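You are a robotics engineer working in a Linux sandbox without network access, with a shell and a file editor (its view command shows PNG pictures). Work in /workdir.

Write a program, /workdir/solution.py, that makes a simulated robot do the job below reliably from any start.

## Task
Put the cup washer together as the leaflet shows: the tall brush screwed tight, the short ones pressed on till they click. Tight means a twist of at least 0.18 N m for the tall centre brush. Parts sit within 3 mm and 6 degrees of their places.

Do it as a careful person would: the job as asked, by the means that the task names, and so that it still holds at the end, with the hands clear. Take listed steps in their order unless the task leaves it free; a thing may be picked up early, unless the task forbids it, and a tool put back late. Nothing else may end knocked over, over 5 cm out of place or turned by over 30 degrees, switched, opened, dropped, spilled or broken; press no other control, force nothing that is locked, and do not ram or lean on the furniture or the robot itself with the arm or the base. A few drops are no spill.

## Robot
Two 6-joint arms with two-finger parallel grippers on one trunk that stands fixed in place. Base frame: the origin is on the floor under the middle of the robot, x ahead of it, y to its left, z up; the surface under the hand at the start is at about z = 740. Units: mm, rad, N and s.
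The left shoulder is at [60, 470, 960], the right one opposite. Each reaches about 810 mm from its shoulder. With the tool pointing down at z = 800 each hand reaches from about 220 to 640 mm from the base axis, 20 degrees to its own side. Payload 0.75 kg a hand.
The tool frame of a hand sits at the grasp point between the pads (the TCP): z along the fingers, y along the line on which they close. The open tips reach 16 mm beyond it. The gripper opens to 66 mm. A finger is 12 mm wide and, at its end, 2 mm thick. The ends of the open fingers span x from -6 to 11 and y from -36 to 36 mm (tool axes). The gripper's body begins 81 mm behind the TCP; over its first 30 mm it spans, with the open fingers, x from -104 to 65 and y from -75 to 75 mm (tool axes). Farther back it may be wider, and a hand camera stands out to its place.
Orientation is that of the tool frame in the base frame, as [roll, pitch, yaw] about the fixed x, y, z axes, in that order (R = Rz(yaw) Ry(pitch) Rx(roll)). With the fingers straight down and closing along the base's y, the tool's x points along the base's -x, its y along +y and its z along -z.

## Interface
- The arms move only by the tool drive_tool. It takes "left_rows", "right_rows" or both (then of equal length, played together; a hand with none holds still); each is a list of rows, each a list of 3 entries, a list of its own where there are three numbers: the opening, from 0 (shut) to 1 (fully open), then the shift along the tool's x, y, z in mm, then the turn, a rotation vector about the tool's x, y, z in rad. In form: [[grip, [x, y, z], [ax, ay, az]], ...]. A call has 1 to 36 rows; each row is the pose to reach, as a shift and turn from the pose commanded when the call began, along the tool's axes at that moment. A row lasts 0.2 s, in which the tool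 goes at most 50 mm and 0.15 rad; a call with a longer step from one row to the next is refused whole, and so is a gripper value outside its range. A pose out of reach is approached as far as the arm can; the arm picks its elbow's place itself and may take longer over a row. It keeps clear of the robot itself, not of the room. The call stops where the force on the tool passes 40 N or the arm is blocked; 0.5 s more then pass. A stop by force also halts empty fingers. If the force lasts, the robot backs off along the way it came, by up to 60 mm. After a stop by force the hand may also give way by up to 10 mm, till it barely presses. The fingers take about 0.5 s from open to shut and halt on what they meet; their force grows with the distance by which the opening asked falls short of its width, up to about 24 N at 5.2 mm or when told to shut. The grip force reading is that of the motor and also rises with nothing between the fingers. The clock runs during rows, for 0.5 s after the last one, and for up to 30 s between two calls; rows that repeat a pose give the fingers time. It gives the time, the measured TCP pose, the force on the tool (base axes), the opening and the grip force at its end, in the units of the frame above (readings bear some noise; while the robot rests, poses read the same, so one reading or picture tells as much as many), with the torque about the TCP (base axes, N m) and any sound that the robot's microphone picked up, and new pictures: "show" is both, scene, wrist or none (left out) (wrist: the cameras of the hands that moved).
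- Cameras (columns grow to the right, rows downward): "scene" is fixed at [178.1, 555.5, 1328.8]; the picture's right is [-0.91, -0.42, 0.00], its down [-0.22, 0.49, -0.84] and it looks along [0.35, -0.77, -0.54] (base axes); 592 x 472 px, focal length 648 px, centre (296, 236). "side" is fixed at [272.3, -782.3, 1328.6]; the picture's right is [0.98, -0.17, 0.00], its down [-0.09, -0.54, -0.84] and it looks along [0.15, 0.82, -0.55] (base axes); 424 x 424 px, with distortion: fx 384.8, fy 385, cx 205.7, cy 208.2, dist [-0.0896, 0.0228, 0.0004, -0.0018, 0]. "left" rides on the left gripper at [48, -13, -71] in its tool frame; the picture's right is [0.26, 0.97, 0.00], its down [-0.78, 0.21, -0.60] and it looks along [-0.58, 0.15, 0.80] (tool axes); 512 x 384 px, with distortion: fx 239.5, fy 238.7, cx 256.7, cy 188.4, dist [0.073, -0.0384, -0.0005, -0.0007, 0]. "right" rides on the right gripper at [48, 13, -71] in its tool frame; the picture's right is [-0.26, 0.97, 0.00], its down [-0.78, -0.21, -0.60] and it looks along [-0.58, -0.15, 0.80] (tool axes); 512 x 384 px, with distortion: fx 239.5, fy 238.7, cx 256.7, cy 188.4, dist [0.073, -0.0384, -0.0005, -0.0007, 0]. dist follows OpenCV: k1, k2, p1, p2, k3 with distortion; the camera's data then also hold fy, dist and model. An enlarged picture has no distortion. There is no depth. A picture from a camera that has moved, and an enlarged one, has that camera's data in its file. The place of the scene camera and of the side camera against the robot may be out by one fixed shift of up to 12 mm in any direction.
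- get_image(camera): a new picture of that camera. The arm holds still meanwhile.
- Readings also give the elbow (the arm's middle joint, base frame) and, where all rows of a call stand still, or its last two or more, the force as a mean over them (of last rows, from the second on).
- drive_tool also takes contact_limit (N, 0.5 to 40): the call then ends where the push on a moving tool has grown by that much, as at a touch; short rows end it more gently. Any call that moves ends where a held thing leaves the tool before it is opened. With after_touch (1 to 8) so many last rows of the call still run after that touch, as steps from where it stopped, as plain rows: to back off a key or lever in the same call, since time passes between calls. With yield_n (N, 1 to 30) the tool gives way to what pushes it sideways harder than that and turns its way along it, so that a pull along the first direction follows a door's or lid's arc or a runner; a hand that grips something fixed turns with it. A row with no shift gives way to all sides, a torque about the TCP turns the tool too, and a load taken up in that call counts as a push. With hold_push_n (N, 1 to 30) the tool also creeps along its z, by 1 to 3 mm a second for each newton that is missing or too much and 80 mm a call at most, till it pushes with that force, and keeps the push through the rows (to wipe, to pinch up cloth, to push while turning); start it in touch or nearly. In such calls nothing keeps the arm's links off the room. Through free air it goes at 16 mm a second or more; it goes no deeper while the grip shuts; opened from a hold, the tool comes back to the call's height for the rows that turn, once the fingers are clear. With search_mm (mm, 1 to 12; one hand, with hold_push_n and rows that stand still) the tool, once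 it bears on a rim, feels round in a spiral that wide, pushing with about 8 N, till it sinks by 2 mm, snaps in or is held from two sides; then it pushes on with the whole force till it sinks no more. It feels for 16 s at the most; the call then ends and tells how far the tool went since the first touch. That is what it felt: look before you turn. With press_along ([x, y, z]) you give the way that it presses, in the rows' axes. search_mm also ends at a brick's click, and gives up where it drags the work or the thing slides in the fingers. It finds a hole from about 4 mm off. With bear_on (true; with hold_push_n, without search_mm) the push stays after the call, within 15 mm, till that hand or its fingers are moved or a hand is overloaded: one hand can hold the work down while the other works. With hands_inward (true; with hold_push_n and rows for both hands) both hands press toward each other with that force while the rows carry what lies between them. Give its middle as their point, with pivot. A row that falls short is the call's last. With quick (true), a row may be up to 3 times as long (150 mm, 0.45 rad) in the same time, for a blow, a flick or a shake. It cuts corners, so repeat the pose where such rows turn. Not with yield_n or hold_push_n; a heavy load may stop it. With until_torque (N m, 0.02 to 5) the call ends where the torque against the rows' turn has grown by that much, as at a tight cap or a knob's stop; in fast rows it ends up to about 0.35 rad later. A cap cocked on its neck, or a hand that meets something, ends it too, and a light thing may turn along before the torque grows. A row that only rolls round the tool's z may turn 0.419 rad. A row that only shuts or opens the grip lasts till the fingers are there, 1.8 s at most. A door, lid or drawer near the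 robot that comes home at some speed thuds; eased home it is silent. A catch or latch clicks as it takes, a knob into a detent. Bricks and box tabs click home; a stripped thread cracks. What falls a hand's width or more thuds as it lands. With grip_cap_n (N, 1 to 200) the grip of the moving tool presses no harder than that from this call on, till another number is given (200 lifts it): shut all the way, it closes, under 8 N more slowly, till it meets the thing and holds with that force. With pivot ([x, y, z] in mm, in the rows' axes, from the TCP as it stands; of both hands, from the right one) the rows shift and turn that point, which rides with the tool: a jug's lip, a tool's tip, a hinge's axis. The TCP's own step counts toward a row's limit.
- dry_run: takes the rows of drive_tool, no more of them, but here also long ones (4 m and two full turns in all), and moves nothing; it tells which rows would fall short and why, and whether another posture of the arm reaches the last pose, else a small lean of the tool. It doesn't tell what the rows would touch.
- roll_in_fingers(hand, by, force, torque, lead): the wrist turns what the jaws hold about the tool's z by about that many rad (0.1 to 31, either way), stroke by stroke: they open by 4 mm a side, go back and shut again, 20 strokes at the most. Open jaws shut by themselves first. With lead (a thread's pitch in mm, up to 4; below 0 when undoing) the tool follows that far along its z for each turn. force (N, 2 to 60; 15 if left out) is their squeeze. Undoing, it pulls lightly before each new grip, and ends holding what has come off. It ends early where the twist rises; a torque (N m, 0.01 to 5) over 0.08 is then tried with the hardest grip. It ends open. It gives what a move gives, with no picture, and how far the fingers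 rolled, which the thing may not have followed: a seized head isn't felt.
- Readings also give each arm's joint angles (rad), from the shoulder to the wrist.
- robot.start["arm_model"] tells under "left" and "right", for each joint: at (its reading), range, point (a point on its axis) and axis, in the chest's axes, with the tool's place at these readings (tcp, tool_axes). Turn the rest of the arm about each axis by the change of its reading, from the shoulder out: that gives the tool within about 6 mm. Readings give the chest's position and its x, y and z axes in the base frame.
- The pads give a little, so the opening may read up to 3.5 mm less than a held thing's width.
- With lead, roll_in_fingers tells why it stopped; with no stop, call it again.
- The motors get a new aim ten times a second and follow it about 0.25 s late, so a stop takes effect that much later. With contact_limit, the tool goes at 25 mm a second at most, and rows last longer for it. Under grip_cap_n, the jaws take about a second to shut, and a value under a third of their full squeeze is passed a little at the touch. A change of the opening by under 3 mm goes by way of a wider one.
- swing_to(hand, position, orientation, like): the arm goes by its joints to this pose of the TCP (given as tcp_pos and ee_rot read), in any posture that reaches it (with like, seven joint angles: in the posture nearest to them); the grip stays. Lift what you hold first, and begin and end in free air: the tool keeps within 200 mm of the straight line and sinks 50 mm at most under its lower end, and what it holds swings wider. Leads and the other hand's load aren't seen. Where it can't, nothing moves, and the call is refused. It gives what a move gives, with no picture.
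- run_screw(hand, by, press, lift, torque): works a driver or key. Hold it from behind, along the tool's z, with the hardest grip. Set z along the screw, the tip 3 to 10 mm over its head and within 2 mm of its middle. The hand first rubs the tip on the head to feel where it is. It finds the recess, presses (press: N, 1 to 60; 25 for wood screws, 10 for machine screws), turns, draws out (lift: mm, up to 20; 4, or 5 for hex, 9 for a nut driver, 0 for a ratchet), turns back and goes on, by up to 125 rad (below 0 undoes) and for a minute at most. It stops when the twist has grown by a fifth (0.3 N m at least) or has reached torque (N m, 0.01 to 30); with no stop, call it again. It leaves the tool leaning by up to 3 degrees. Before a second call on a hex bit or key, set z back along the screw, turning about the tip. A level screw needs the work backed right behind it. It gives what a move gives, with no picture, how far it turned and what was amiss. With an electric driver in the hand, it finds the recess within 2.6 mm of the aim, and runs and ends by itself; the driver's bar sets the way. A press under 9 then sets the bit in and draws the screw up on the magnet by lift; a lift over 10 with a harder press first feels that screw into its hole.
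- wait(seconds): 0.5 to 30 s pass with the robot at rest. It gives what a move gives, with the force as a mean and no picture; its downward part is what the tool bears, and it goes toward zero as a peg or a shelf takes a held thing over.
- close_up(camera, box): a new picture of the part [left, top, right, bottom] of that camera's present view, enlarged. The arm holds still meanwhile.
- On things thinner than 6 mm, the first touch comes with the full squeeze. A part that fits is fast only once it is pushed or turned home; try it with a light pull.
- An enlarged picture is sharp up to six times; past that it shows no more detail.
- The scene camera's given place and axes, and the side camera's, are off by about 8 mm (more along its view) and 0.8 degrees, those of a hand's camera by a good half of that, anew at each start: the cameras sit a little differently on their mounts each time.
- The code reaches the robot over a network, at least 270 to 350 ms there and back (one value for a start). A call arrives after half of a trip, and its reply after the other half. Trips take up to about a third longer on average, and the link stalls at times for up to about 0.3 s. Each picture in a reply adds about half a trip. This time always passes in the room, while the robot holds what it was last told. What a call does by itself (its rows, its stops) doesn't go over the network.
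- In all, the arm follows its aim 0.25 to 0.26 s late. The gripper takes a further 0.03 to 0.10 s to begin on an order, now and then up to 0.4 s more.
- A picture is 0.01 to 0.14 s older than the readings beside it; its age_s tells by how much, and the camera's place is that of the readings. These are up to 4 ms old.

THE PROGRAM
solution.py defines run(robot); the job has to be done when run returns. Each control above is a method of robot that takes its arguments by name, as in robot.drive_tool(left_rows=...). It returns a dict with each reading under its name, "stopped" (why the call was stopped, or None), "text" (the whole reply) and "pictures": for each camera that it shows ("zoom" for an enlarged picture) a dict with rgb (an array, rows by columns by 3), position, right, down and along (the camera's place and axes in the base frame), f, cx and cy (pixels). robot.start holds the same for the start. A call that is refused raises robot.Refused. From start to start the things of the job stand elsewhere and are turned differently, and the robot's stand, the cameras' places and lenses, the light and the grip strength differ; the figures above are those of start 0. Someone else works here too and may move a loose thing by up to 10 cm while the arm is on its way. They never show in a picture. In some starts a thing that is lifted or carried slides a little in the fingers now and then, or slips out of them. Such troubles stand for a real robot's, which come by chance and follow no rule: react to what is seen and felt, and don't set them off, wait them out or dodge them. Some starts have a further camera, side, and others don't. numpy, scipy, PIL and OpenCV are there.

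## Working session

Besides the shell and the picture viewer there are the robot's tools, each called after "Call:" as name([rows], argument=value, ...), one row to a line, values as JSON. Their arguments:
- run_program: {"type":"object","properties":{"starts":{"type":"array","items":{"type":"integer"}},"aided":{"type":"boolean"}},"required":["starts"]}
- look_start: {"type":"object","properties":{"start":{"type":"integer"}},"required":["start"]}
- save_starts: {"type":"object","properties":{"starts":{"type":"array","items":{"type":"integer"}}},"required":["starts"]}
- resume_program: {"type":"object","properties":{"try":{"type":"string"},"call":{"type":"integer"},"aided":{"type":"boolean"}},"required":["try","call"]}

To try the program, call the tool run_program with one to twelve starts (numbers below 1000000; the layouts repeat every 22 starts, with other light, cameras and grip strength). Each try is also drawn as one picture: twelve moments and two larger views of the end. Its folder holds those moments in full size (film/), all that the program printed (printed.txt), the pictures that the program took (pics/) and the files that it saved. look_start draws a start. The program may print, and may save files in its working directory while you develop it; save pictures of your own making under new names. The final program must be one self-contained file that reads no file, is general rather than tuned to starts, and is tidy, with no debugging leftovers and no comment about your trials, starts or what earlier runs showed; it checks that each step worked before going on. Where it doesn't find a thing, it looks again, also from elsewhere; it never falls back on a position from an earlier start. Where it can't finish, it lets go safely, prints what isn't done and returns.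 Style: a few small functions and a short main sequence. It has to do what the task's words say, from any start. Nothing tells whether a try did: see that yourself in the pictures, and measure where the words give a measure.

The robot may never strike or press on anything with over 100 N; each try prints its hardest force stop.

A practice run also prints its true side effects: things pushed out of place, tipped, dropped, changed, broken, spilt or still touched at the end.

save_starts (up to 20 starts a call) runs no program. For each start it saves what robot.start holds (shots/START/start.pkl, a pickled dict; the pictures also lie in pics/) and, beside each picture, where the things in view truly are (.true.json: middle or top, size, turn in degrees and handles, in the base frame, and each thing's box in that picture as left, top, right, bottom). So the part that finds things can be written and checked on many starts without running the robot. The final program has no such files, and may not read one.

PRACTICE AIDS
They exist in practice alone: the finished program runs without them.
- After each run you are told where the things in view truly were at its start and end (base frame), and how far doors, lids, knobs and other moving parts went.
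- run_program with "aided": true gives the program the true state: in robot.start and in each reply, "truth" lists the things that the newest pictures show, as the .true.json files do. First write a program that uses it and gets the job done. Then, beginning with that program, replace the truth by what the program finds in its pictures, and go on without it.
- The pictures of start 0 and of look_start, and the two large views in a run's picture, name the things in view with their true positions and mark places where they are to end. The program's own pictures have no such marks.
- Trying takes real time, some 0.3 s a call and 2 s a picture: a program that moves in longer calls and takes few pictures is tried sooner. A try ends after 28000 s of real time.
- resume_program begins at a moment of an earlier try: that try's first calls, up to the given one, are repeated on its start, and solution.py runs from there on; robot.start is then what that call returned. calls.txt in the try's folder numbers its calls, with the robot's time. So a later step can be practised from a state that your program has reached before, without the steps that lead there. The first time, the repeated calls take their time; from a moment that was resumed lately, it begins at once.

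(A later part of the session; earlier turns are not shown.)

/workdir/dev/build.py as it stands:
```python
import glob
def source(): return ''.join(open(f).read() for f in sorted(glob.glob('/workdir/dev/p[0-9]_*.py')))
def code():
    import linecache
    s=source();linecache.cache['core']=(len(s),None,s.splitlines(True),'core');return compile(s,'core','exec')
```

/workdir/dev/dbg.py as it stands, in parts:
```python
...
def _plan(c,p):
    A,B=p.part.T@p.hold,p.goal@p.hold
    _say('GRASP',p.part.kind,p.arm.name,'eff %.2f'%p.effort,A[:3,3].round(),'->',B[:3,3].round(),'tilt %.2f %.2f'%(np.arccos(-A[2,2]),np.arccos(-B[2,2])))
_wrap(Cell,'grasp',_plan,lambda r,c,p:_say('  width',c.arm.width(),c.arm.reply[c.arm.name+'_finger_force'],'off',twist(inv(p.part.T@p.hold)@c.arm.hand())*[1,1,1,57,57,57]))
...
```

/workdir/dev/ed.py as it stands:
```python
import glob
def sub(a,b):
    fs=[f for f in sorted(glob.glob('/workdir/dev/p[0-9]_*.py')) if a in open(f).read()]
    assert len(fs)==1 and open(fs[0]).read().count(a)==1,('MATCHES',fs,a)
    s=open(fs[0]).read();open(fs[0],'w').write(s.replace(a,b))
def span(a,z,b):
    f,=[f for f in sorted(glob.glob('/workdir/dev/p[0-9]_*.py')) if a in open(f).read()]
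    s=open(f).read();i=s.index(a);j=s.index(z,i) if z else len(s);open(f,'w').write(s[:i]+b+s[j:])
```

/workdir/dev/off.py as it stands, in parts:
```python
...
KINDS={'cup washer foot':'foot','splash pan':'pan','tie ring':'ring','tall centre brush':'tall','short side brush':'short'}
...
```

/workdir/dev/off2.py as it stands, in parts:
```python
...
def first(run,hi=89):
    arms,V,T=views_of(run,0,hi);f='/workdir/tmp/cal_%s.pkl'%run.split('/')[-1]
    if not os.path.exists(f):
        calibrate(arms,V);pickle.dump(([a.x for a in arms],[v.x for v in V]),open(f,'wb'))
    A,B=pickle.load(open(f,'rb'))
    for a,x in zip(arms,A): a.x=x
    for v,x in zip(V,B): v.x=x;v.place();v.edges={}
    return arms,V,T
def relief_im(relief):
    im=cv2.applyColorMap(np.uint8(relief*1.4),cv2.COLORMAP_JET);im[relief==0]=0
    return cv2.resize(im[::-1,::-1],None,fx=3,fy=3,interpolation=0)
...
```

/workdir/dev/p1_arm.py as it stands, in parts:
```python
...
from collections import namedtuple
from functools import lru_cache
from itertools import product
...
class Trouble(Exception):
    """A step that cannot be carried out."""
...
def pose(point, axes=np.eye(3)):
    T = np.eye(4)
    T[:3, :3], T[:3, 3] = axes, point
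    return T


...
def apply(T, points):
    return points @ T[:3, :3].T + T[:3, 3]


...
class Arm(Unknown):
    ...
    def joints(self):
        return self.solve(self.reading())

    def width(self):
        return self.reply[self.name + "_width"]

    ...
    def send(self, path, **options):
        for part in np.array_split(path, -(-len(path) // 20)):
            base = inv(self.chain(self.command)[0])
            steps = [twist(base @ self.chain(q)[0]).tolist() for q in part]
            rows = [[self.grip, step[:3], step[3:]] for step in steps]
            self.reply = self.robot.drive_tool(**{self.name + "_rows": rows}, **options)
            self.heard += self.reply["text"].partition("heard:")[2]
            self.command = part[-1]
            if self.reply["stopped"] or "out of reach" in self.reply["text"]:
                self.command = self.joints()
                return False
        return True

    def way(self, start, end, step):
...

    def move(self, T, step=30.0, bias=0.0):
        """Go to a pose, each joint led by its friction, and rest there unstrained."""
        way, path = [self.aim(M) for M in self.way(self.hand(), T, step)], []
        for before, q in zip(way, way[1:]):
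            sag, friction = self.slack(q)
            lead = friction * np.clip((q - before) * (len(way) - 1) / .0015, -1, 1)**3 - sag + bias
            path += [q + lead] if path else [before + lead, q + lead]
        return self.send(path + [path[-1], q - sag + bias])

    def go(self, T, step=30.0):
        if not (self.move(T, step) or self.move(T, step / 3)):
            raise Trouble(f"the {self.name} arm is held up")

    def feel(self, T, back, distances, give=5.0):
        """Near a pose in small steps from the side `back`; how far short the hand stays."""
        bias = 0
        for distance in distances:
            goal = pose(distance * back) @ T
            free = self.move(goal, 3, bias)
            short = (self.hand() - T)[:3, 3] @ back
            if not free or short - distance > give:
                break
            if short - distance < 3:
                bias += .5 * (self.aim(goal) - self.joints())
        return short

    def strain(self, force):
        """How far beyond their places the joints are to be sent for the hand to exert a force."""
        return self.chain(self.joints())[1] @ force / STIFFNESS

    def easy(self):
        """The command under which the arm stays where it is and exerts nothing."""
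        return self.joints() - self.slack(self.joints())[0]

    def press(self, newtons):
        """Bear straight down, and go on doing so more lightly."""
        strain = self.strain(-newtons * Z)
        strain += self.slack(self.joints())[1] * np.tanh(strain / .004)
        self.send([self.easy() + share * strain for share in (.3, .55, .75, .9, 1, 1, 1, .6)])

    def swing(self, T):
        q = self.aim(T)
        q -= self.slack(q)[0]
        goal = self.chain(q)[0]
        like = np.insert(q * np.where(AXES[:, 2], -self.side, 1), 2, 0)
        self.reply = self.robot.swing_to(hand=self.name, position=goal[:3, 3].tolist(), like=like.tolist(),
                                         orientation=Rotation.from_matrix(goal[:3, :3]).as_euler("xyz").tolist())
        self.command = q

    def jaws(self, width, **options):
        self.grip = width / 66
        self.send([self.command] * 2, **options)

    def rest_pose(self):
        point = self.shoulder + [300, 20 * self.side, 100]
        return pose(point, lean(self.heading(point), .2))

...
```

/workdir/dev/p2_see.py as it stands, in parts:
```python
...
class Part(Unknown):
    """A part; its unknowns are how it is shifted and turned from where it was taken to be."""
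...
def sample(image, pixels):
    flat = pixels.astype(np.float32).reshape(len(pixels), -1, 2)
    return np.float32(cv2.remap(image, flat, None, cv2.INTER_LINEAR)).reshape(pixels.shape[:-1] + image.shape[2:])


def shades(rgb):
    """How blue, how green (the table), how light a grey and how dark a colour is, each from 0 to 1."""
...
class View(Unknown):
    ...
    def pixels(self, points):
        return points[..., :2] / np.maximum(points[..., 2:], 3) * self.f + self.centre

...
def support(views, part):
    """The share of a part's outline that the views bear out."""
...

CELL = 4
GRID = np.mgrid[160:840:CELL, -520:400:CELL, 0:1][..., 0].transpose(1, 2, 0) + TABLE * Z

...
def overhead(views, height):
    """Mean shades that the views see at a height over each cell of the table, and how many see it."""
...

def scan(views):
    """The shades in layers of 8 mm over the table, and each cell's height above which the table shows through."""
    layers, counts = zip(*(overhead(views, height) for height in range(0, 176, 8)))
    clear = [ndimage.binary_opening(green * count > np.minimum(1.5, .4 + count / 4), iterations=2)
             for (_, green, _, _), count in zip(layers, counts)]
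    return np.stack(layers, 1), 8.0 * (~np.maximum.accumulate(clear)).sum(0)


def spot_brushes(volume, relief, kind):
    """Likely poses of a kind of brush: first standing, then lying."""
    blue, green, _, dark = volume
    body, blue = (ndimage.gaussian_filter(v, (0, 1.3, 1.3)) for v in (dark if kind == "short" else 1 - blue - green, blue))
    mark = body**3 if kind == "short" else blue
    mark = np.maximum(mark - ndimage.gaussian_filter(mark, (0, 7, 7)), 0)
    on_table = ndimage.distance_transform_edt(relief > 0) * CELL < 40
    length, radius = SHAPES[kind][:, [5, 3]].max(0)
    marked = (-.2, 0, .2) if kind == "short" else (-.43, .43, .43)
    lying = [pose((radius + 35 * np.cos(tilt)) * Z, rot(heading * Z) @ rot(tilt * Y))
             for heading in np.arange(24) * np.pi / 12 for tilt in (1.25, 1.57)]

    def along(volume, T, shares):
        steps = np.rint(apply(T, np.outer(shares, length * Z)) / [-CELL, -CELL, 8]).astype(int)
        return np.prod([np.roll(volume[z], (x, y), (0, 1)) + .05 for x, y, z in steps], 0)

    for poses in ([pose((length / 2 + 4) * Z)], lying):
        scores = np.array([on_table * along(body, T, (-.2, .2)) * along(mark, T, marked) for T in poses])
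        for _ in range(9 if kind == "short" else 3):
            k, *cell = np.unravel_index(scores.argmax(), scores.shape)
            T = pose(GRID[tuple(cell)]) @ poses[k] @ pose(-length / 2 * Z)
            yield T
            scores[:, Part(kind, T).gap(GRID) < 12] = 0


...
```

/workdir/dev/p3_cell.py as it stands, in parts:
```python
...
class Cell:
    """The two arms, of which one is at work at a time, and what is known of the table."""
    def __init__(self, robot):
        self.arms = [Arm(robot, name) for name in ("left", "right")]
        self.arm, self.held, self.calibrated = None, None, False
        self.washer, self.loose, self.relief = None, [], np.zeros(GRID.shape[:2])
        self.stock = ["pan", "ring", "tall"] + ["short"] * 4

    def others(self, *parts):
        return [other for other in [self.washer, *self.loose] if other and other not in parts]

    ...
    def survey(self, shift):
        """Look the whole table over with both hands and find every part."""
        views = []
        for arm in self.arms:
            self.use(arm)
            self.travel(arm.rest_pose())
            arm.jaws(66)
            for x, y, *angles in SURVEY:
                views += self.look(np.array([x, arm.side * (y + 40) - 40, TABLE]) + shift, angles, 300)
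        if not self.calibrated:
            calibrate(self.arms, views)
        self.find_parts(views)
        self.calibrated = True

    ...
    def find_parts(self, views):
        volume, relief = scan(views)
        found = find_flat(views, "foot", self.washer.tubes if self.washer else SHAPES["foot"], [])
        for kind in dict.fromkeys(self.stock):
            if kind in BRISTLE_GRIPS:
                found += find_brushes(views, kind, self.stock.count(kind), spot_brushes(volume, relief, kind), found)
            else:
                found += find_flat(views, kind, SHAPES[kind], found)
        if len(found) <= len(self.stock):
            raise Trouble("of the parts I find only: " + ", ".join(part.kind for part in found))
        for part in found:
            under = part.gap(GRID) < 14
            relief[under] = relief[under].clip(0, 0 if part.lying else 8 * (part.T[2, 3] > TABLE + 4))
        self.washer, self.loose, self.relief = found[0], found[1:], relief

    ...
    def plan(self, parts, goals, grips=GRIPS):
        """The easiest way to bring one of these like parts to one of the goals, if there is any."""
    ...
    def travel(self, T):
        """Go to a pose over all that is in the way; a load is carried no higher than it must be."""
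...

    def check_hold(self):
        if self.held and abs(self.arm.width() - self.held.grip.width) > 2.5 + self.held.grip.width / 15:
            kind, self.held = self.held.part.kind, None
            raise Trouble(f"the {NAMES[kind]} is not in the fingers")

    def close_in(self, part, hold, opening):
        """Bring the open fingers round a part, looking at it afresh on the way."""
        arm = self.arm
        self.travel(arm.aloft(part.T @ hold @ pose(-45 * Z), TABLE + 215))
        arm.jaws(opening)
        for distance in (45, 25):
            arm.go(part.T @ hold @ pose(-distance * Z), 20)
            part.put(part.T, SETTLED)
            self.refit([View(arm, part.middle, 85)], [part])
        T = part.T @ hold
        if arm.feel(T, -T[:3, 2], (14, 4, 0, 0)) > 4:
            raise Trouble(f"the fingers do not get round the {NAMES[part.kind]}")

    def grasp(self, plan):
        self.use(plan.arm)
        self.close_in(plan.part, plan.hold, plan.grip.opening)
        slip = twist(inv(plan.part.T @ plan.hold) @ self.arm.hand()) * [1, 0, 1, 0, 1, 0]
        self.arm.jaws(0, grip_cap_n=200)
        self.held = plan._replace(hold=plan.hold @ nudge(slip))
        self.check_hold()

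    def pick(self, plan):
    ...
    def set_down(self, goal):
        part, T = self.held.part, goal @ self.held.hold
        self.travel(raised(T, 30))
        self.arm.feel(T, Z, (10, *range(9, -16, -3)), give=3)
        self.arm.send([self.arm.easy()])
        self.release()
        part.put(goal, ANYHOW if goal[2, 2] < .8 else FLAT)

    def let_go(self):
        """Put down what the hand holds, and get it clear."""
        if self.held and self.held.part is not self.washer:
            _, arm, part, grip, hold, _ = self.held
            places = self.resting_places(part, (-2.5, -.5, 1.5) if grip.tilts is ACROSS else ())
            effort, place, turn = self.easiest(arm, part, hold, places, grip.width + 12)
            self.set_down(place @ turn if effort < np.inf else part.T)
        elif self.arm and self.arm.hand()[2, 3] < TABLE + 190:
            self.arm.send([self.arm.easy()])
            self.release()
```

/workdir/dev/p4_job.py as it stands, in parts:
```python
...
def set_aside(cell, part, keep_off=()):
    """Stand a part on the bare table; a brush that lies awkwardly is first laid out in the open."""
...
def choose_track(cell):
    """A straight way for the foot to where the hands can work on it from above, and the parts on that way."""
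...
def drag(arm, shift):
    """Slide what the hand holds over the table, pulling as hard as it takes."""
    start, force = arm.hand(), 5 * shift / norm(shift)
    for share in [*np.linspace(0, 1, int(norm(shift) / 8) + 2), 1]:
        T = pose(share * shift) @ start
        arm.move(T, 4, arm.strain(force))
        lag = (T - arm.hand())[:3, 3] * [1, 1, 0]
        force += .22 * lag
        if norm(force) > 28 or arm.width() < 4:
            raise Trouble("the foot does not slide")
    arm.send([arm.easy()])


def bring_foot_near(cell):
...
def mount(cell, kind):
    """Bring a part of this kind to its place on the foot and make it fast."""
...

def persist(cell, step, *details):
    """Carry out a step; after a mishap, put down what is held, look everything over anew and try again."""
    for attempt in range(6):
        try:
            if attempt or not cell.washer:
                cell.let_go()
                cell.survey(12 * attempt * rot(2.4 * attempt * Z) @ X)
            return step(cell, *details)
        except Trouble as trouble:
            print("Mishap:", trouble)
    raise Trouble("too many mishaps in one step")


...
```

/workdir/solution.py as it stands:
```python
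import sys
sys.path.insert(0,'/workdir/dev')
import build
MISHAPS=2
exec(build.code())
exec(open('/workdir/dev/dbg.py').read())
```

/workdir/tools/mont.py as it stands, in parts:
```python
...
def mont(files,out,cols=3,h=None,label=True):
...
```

View /workdir/tmp/m.png

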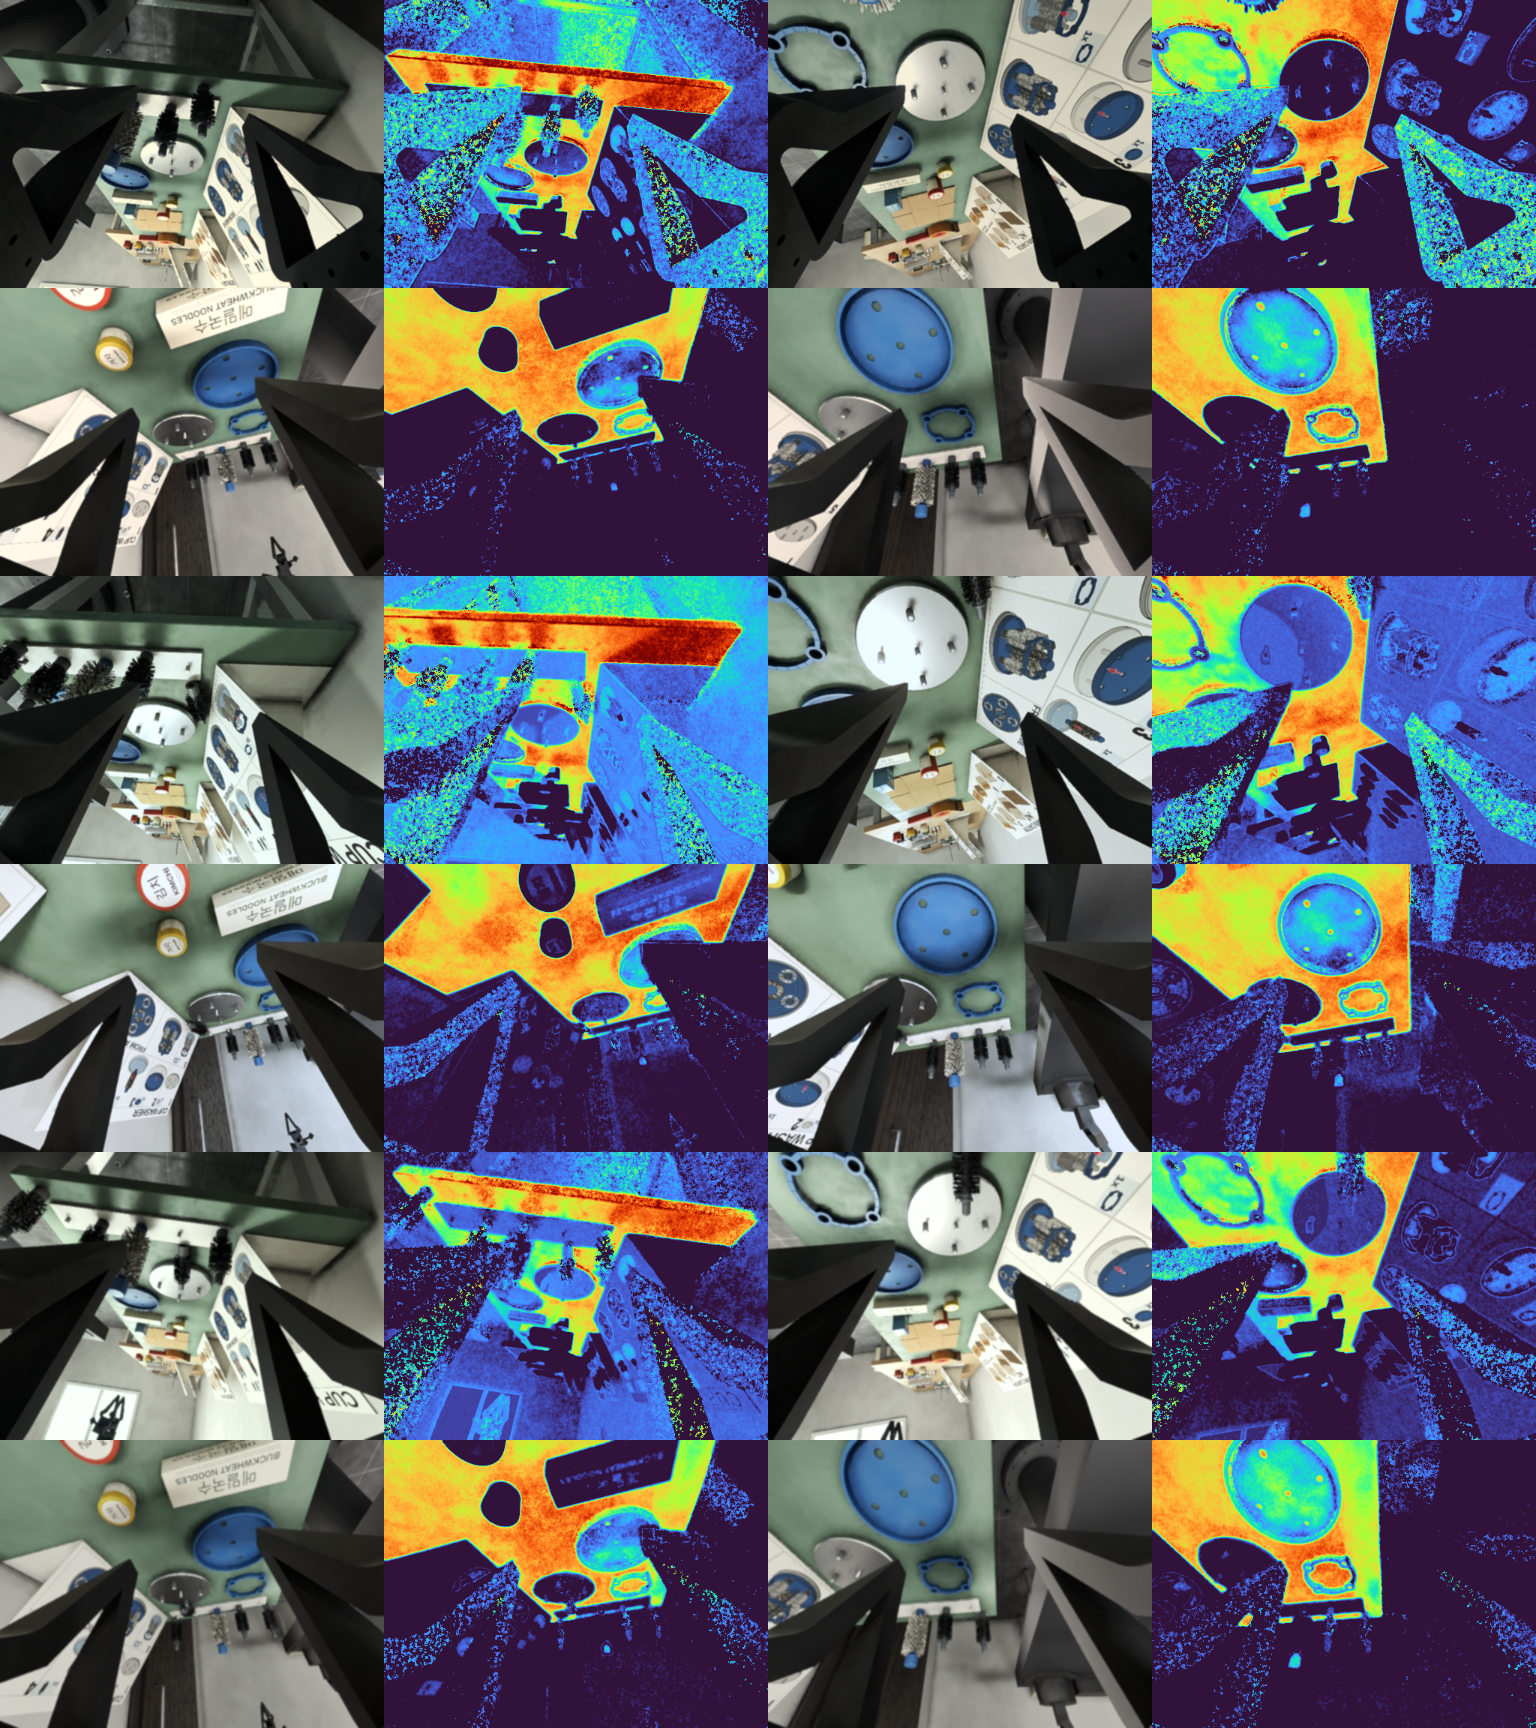

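```bash
cd /workdir && export OMP_NUM_THREADS=1 OPENBLAS_NUM_THREADS=1 && cat > tmp/a7.py <<'E'
exec(open('dev/off2.py').read())
for run in sys.argv[1:]:
    arms,V,T=first('runs/'+run);c=Cell(arms[0].robot);c.arms=arms;t0=time.time()
    try: c.find_parts(V)
    except Trouble as e: print(run,e);c.relief=scan(V)[1]
    o=[]
    for p in c.others():
        t=min((t for t in T if KINDS.get(t['name'])==p.kind),key=lambda t:norm(t['centre']-p.middle));o.append('%s %.2f/%.1f'%(p.kind,support(V,p),norm(t['centre']-p.middle)))
    print(run,round(time.time()-t0),*o)
    cv2.imwrite(f'tmp/rel_{run}.png',relief_im(c.relief))
E
(python tmp/a7.py 017_start{0,1,2,3,5} 015_start13 &  python tmp/a7.py 017_start{7,9,11} 016_start4 015_start15; wait); python - <<'E'
import sys,glob,cv2;sys.path.insert(0,'tools');from mont import mont
mont([cv2.resize(cv2.imread(f),None,fx=.55,fy=.55,interpolation=cv2.INTER_AREA) for f in sorted(glob.glob('tmp/rel_*.png'))],'tmp/m.png',4)
E
```

```text
017_start0 19 foot 0.61/3.0 pan 0.41/3.3 ring 0.48/2.5 tall 0.57/1.4 short 0.53/1.5 short 0.50/1.7 short 0.50/1.9 short 0.42/2.1
017_start1 25 foot 0.57/1.4 pan 0.44/0.9 ring 0.48/1.0 tall 0.53/2.4 short 0.44/1.9 short 0.44/2.6 short 0.39/1.6 short 0.38/1.5
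017_start2 24 foot 0.59/6.4 pan 0.48/5.7 ring 0.50/3.1 tall 0.57/5.2 short 0.47/7.7 short 0.45/1.8 short 0.42/6.5 short 0.37/3.5
017_start3 23 foot 0.60/1.6 pan 0.42/2.1 ring 0.50/1.1 tall 0.57/1.3 short 0.52/0.7 short 0.47/1.1 short 0.46/1.5 short 0.45/0.6
017_start5 19 foot 0.61/2.2 pan 0.47/2.3 ring 0.47/1.2 tall 0.55/1.1 short 0.46/1.6 short 0.40/2.0 short 0.40/0.7 short 0.39/0.7
015_start13 17 foot 0.64/4.5 pan 0.42/4.2 ring 0.48/2.7 tall 0.63/4.3 short 0.53/3.9 short 0.52/4.9 short 0.49/4.5 short 0.46/2.9
017_start7 32 foot 0.62/8.3 pan 0.46/8.3 ring 0.52/7.1 tall 0.61/7.4 short 0.52/6.8 short 0.49/6.3 short 0.49/7.6 short 0.38/8.7
017_start9 26 foot 0.57/4.3 pan 0.46/4.3 ring 0.51/2.8 tall 0.55/3.5 short 0.48/4.4 short 0.41/2.4 short 0.37/5.8 short 0.36/1.5
017_start11 36 foot 0.54/4.7 pan 0.34/4.5 ring 0.45/4.4 tall 0.48/4.2 short 0.44/4.0 short 0.43/4.3 short 0.38/4.3 short 0.35/4.0
016_start4 18 foot 0.56/5.2 pan 0.40/3.1 ring 0.48/3.9 tall 0.55/5.6 short 0.47/6.2 short 0.44/4.7 short 0.41/6.1 short 0.35/5.4
015_start15 18 foot 0.54/5.2 pan 0.40/3.7 ring 0.47/3.5 tall 0.52/4.7 short 0.51/5.2 short 0.50/3.8 short 0.49/5.8 short 0.46/3.6
```

View /workdir/tmp/m.png

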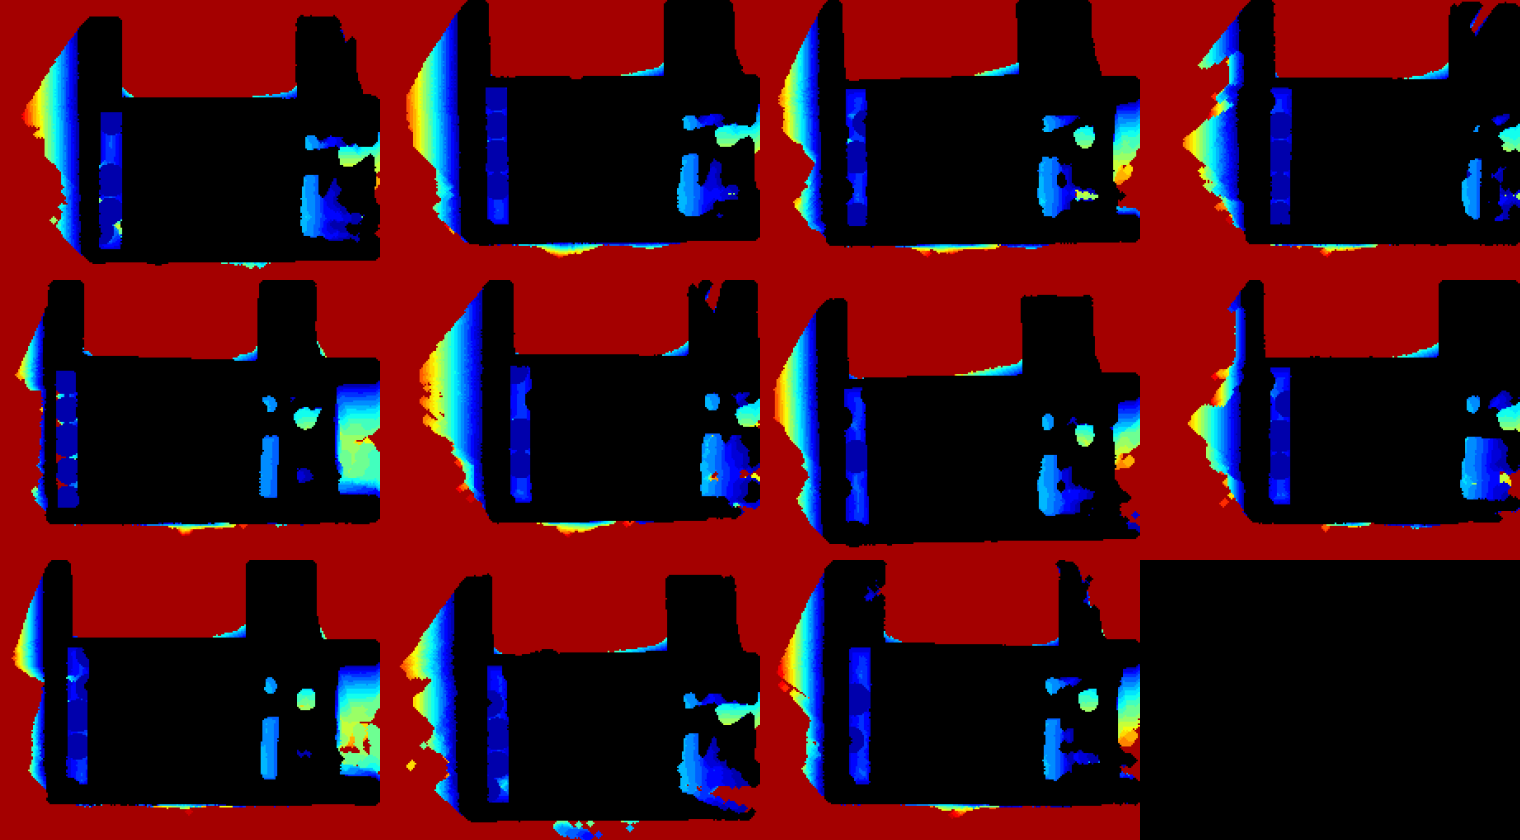

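```bash
cd /workdir && export OMP_NUM_THREADS=1 OPENBLAS_NUM_THREADS=1 && cat > tmp/e.py <<'E'
exec(open('dev/ed.py').read())
span('def scan(views):','def spot_brushes','''def carve(views):
    """For each cell, the height above which the bare table shows through in at least two views."""
    space, votes = GRID + LAYERS[:, None, None, None] * Z, 0
    for view in views:
        bare = cv2.erode(np.uint8(cv2.blur(shades(view.rgb)[1], (3, 3)) > .6) * view.open, np.ones((7, 7)))
        votes = votes + np.array([sample(bare, layer) for layer in view.pixels(apply(view.back, space))])
    clear = ndimage.binary_opening(votes >= 2, np.ones((1, 3, 3)))
    return 8.0 * (~np.maximum.accumulate(clear)).sum(0)


''')
sub('''CELL = 4
''','''CELL, LAYERS = 4, np.arange(0, 176, 8)
''')
sub('''volume, relief = scan(views)''','''volume, relief = np.stack([overhead(views, height)[0] for height in LAYERS], 1), carve(views)''')
E
python tmp/e.py; sed -i 's/scan(V)\[1\]/carve(V)/' tmp/a7.py
cat > tmp/all.sh <<'E'
(python tmp/a7.py 017_start{0,1,2,3,5} 015_start13 &  python tmp/a7.py 017_start{7,9,11} 016_start4 015_start15; wait); python - <<'F'
import sys,glob,cv2;sys.path.insert(0,'tools');from mont import mont
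mont([cv2.resize(cv2.imread(f),None,fx=.55,fy=.55,interpolation=cv2.INTER_AREA) for f in sorted(glob.glob('tmp/rel_*.png'))],'tmp/m.png',4)
F
E
bash tmp/all.sh
```

```text
017_start0 18 foot 0.61/3.0 pan 0.41/3.3 ring 0.48/2.5 tall 0.57/1.4 short 0.53/1.5 short 0.50/1.7 short 0.50/1.9 short 0.42/2.1
017_start1 24 foot 0.57/1.4 pan 0.44/0.9 ring 0.48/1.0 tall 0.53/2.4 short 0.44/1.9 short 0.44/2.6 short 0.39/1.6 short 0.38/1.5
017_start2 17 foot 0.59/6.4 pan 0.48/5.7 ring 0.50/3.1 tall 0.57/5.2 short 0.47/7.7 short 0.45/1.8 short 0.42/6.5 short 0.37/3.5
017_start3 19 foot 0.60/1.6 pan 0.42/2.1 ring 0.50/1.1 tall 0.57/1.3 short 0.52/0.7 short 0.47/1.1 short 0.46/1.5 short 0.45/0.6
017_start5 23 foot 0.61/2.2 pan 0.47/2.3 ring 0.47/1.2 tall 0.55/1.1 short 0.46/1.6 short 0.40/2.0 short 0.40/0.7 short 0.39/0.7
015_start13 20 foot 0.64/4.5 pan 0.42/4.2 ring 0.48/2.7 tall 0.63/4.3 short 0.53/3.9 short 0.52/4.9 short 0.49/4.5 short 0.46/2.9
017_start7 29 foot 0.62/8.3 pan 0.46/8.3 ring 0.52/7.1 tall 0.61/7.4 short 0.52/6.8 short 0.49/6.3 short 0.49/7.6 short 0.38/8.7
017_start9 21 foot 0.57/4.3 pan 0.46/4.3 ring 0.51/2.8 tall 0.55/3.5 short 0.48/4.4 short 0.41/2.4 short 0.37/5.8 short 0.36/1.5
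017_start11 28 foot 0.54/4.7 pan 0.34/4.5 ring 0.45/4.4 tall 0.48/4.2 short 0.44/4.0 short 0.43/4.3 short 0.38/4.3 short 0.35/4.0
016_start4 23 foot 0.56/5.2 pan 0.40/3.1 ring 0.48/3.9 tall 0.55/5.6 short 0.47/6.2 short 0.44/4.7 short 0.41/6.1 short 0.35/5.4
015_start15 21 foot 0.54/5.2 pan 0.40/3.7 ring 0.47/3.5 tall 0.52/4.7 short 0.51/5.2 short 0.50/3.8 short 0.49/5.8 short 0.46/3.6
```

View /workdir/tmp/m.png

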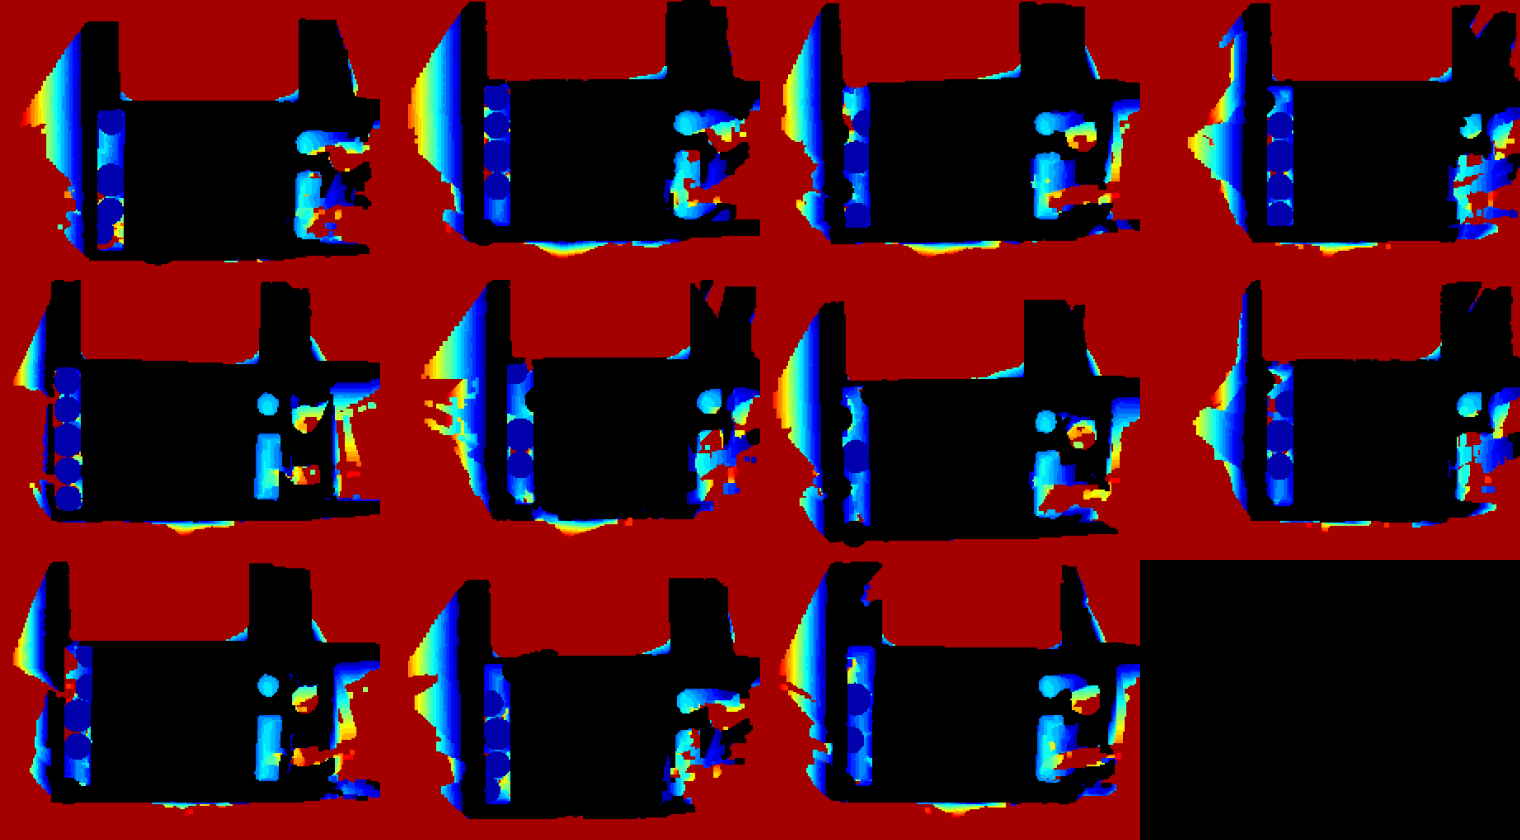

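```bash
cd /workdir && export OMP_NUM_THREADS=1 OPENBLAS_NUM_THREADS=1 && cat > tmp/e.py <<'E'
exec(open('dev/ed.py').read())
sub('''                self.command = self.joints()
                return False
        return True
''','''                self.command = self.easy()
                raise Trouble(self.reply["stopped"] or "a pose is out of reach")
''')
sub('''    def move(self, T, step=30.0, bias=0.0):''','''    def go(self, T, step, bias=0.0):''')
sub('''        return self.send(path + [path[-1], q - sag + bias])

    def go(self, T, step=30.0):
        if not (self.move(T, step) or self.move(T, step / 3)):
            raise Trouble(f"the {self.name} arm is held up")
''','''        self.send(path + [path[-1], q - sag + bias])
''')
sub('''            free = self.move(goal, 3, bias)''','''            self.go(goal, 3, bias)''')
sub('''if not free or short - distance > give:''','''if short - distance > give:''')
sub('''arm.move(T, 4, arm.strain(force))''','''arm.go(T, 4, arm.strain(force))''')
sub('''    def press(self, newtons):''','''    def relax(self):
        self.send([self.easy()])

    def press(self, newtons):''')
import re
for f in glob.glob('dev/p[34]_*.py'):
    s=open(f).read();open(f,'w').write(re.sub(r'send\(\[(self\.)?arm\.easy\(\)\]\)','relax()',s))
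sub('''            self.travel(arm.rest_pose())
            arm.jaws(66)''','''            self.travel(arm.rest_pose())
            arm.swing(arm.rest_pose())
            arm.jaws(66)''')
sub('''    def swing(self, T):
''','''    def swing(self, T):
        """Go to a pose by the joints; unlike rows, this leaves no doubt about the command."""
''')
sub('''        self.washer, self.loose, self.relief = found[0], found[1:], relief''','''        self.washer, *self.loose = found
        self.relief = relief.clip(0, ndimage.grey_opening(relief, 6).clip(24))''')
span('    def check_hold(self):','    def close_in','''    def loaded(self):
        return self.held and self.arm.width() > .45 * self.held.grip.width

    def check_hold(self):
        if self.held and not self.loaded():
            raise Trouble(f"the {NAMES[self.held.part.kind]} is not in the fingers")

''')
sub('''        self.arm.jaws(0, grip_cap_n=200)
        self.held''','''        self.arm.jaws(0, grip_cap_n=200)
        if abs(self.arm.width() - plan.grip.width) > 2.5 + plan.grip.width / 10:
            raise Trouble(f"the fingers have no proper hold of the {NAMES[plan.part.kind]}")
        self.held''')
sub('''            raise Trouble(f"the fingers do not get round the {NAMES[part.kind]}")
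''','''            raise Trouble(f"the fingers do not get round the {NAMES[part.kind]}")
        arm.relax()
''')
sub('''        self.arm.feel(T, Z, (10, *range(9, -16, -3)), give=3)
''','''        short = self.arm.feel(T, Z, (20, 10, *range(9, -16, -3)), give=4)
        if short > 14:
            self.relief[Part(part.kind, goal).gap(GRID) < 0] += short
            raise Trouble(f"there is something under the {NAMES[part.kind]}")
''')
sub('''        if self.held and self.held.part is not self.washer:''','''        self.held = self.held if self.loaded() else None
        if self.held and self.held.part is not self.washer:''')
span('def persist(cell',None,'''def mount_pan(cell):
    bring_foot_near(cell)
    mount(cell, "pan")


def persist(cell, step, *details):
    """Carry out a step; after a mishap, put down what is held, look everything over anew and try again."""
    for attempt in range(9):
        try:
            if attempt or not cell.washer:
                cell.let_go()
                cell.survey(8 * attempt * rot(2.4 * attempt * Z) @ X)
            return step(cell, *details)
        except cell.mishaps as mishap:
            print("Mishap:", mishap)
    raise Trouble("too many mishaps in one step")


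def withdraw(cell):
    for _ in range(4):
        with suppress(*cell.mishaps):
            cell.let_go()
            return cell.use(None)


def run(robot):
    cell = Cell(robot)
    try:
        persist(cell, mount_pan)
        for kind in ("tall", "short", "short", "short", "short", "ring"):
            persist(cell, mount, kind)
        print("The cup washer is put together.")
    except Trouble as trouble:
        print(f"Stopped: {trouble}. Not mounted:", ", ".join(NAMES[kind] for kind in cell.stock))
    withdraw(cell)
''')
sub('''from functools import''','''from contextlib import suppress
from functools import''')
sub('''        self.arm, self.held, self.calibrated = None, None, False''','''        self.arm, self.held, self.calibrated, self.mishaps = None, None, False, (Trouble, robot.Refused)''')
E
python tmp/e.py
cat > tmp/t5.py <<'E'
exec(open('dev/off2.py').read())
def show(p):
    if not p: print('   no plan');return
    A,B=p.part.T@p.hold,p.goal@p.hold
    print('  ',p.part.kind,p.arm.name,'eff %.2f'%p.effort,'w',p.grip.width,A[:3,3].round(),'->',B[:3,3].round(),'tilt %.2f %.2f'%(np.arccos(-A[2,2]),np.arccos(-B[2,2])),'%.0fs'%(time.time()-t0))
Cell.use=lambda s,a:None
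Cell.pick=lambda s,p:(show(p),setattr(s,'held',p))
Cell.set_down=lambda s,g:s.held.part.put(g,FLAT)
Cell.inspect=Cell.refit=lambda *a:None
clicked=lambda a:1;ims=[];_s=sift;sift=lambda v,k,T:_s(v,k,T) if v else T
for run in sys.argv[1:]:
    arms,V,T=first('runs/'+run);t0=time.time();c=Cell(arms[0].robot);c.arms=arms
    c.find_parts(V);print(run)
    track,way=choose_track(c);print('  track',track[0],track[-1],[p.kind for p in way],[norm((track[-1]-a.shoulder)[:2]).round() for a in arms])
    try:
        for p in way: set_aside(c,p,[Part('foot',pose(q)) for q in track])
        show(c.plan([c.washer],[pose(track[-1])]));c.washer.put(pose(track[-1],c.washer.T[:3,:3]),FLAT)
        def line_up(c,s): pass
        def slip_on(c,T): pass
        def screw_tight(c,p): pass
        Cell.release=lambda s:None
        for k in ("pan", "tall", "short", "short", "short", "short", "ring") if 'ALL' in os.environ else (): mount(c,k)
    except Trouble as e: print('  TROUBLE',e)
E
python tmp/t5.py 017_start{0,1,2} 015_start13 > tmp/o1 & python tmp/t5.py 017_start{7,9,11} > tmp/o2; wait; cat tmp/o1 tmp/o2
```

```text
017_start0
  track [ 532.84 -116.99  739.83] [344. -68. 740.] ['ring'] [np.float64(608.0), np.float64(492.0)]
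   ring right eff 0.35 w 5 [ 356. -120.  758.] -> [ 510. -330.  758.] tilt 0.00 0.00 21s
   foot right eff 1.85 w 7.2 [ 530. -120.  776.] -> [348. -70. 777.] tilt 0.60 0.60 22s
017_start1
  track [535.59  33.81 740.57] [352.  96. 740.] ['ring'] [np.float64(474.0), np.float64(637.0)]
   ring right eff 0.58 w 5 [358.  30. 758.] -> [ 502. -178.  758.] tilt 0.00 0.00 22s
   foot right eff 1.73 w 7.2 [533.  31. 777.] -> [352.  92. 777.] tilt 0.60 0.60 22s
017_start2
  track [487.83  -9.24 740.33] [356.  36. 740.] ['ring'] [np.float64(525.0), np.float64(586.0)]
   ring right eff 0.38 w 5 [311. -16. 758.] -> [ 470. -222.  758.] tilt 0.00 0.00 23s
   foot right eff 1.58 w 7.2 [485. -12. 777.] -> [354.  32. 777.] tilt 0.60 0.60 24s
015_start13
  track [475.59 -90.26 740.77] [332.   4. 740.] ['ring'] [np.float64(540.0), np.float64(547.0)]
   ring right eff 0.44 w 5 [313. -23. 758.] -> [ 482. -286.  758.] tilt 0.00 0.00 22s
   foot right eff 1.98 w 7.2 [473. -94. 777.] -> [335.   1. 777.] tilt 0.60 0.60 22s
017_start7
  track [492.22 -60.96 740.28] [308. -12. 740.] ['ring'] [np.float64(542.0), np.float64(521.0)]
   ring right eff 0.32 w 5 [315. -66. 758.] -> [ 501. -290.  758.] tilt 0.00 0.00 30s
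   foot right eff 1.77 w 7.2 [489. -64. 777.] -> [312. -14. 777.] tilt 0.60 0.60 30s
017_start9
  track [524.29 -36.91 740.08] [384.  32. 740.] ['ring', 'short'] [np.float64(545.0), np.float64(597.0)]
   ring right eff 0.37 w 5 [383.  -2. 758.] -> [ 482. -238.  758.] tilt 0.00 0.00 24s
   short left eff 1.53 w 11.6 [512.  92. 856.] -> [586.  78. 857.] tilt 0.45 0.45 25s
   foot right eff 1.60 w 7.2 [521. -40. 777.] -> [382.  28. 777.] tilt 0.60 0.60 25s
017_start11
  track [ 539.33 -116.85  740.85] [364. -68. 740.] ['ring', 'short'] [np.float64(618.0), np.float64(504.0)]
   ring right eff 0.37 w 5 [ 362. -121.  758.] -> [ 510. -326.  758.] tilt 0.00 0.00 36s
   short right eff 2.10 w 11.6 [548. -75. 798.] -> [ 628. -408.  856.] tilt 0.59 0.60 37s
   foot right eff 1.87 w 7.2 [ 536. -120.  777.] -> [368. -70. 777.] tilt 0.61 0.60 37s
```

```bash
cd /workdir && sed -i 's/^MISHAPS=.*/MISHAPS=3/' solution.py && python -c "
import sys;sys.path.insert(0,'dev');import build;exec(build.code());print(len(build.source().splitlines()))"
```

```text
1191
```

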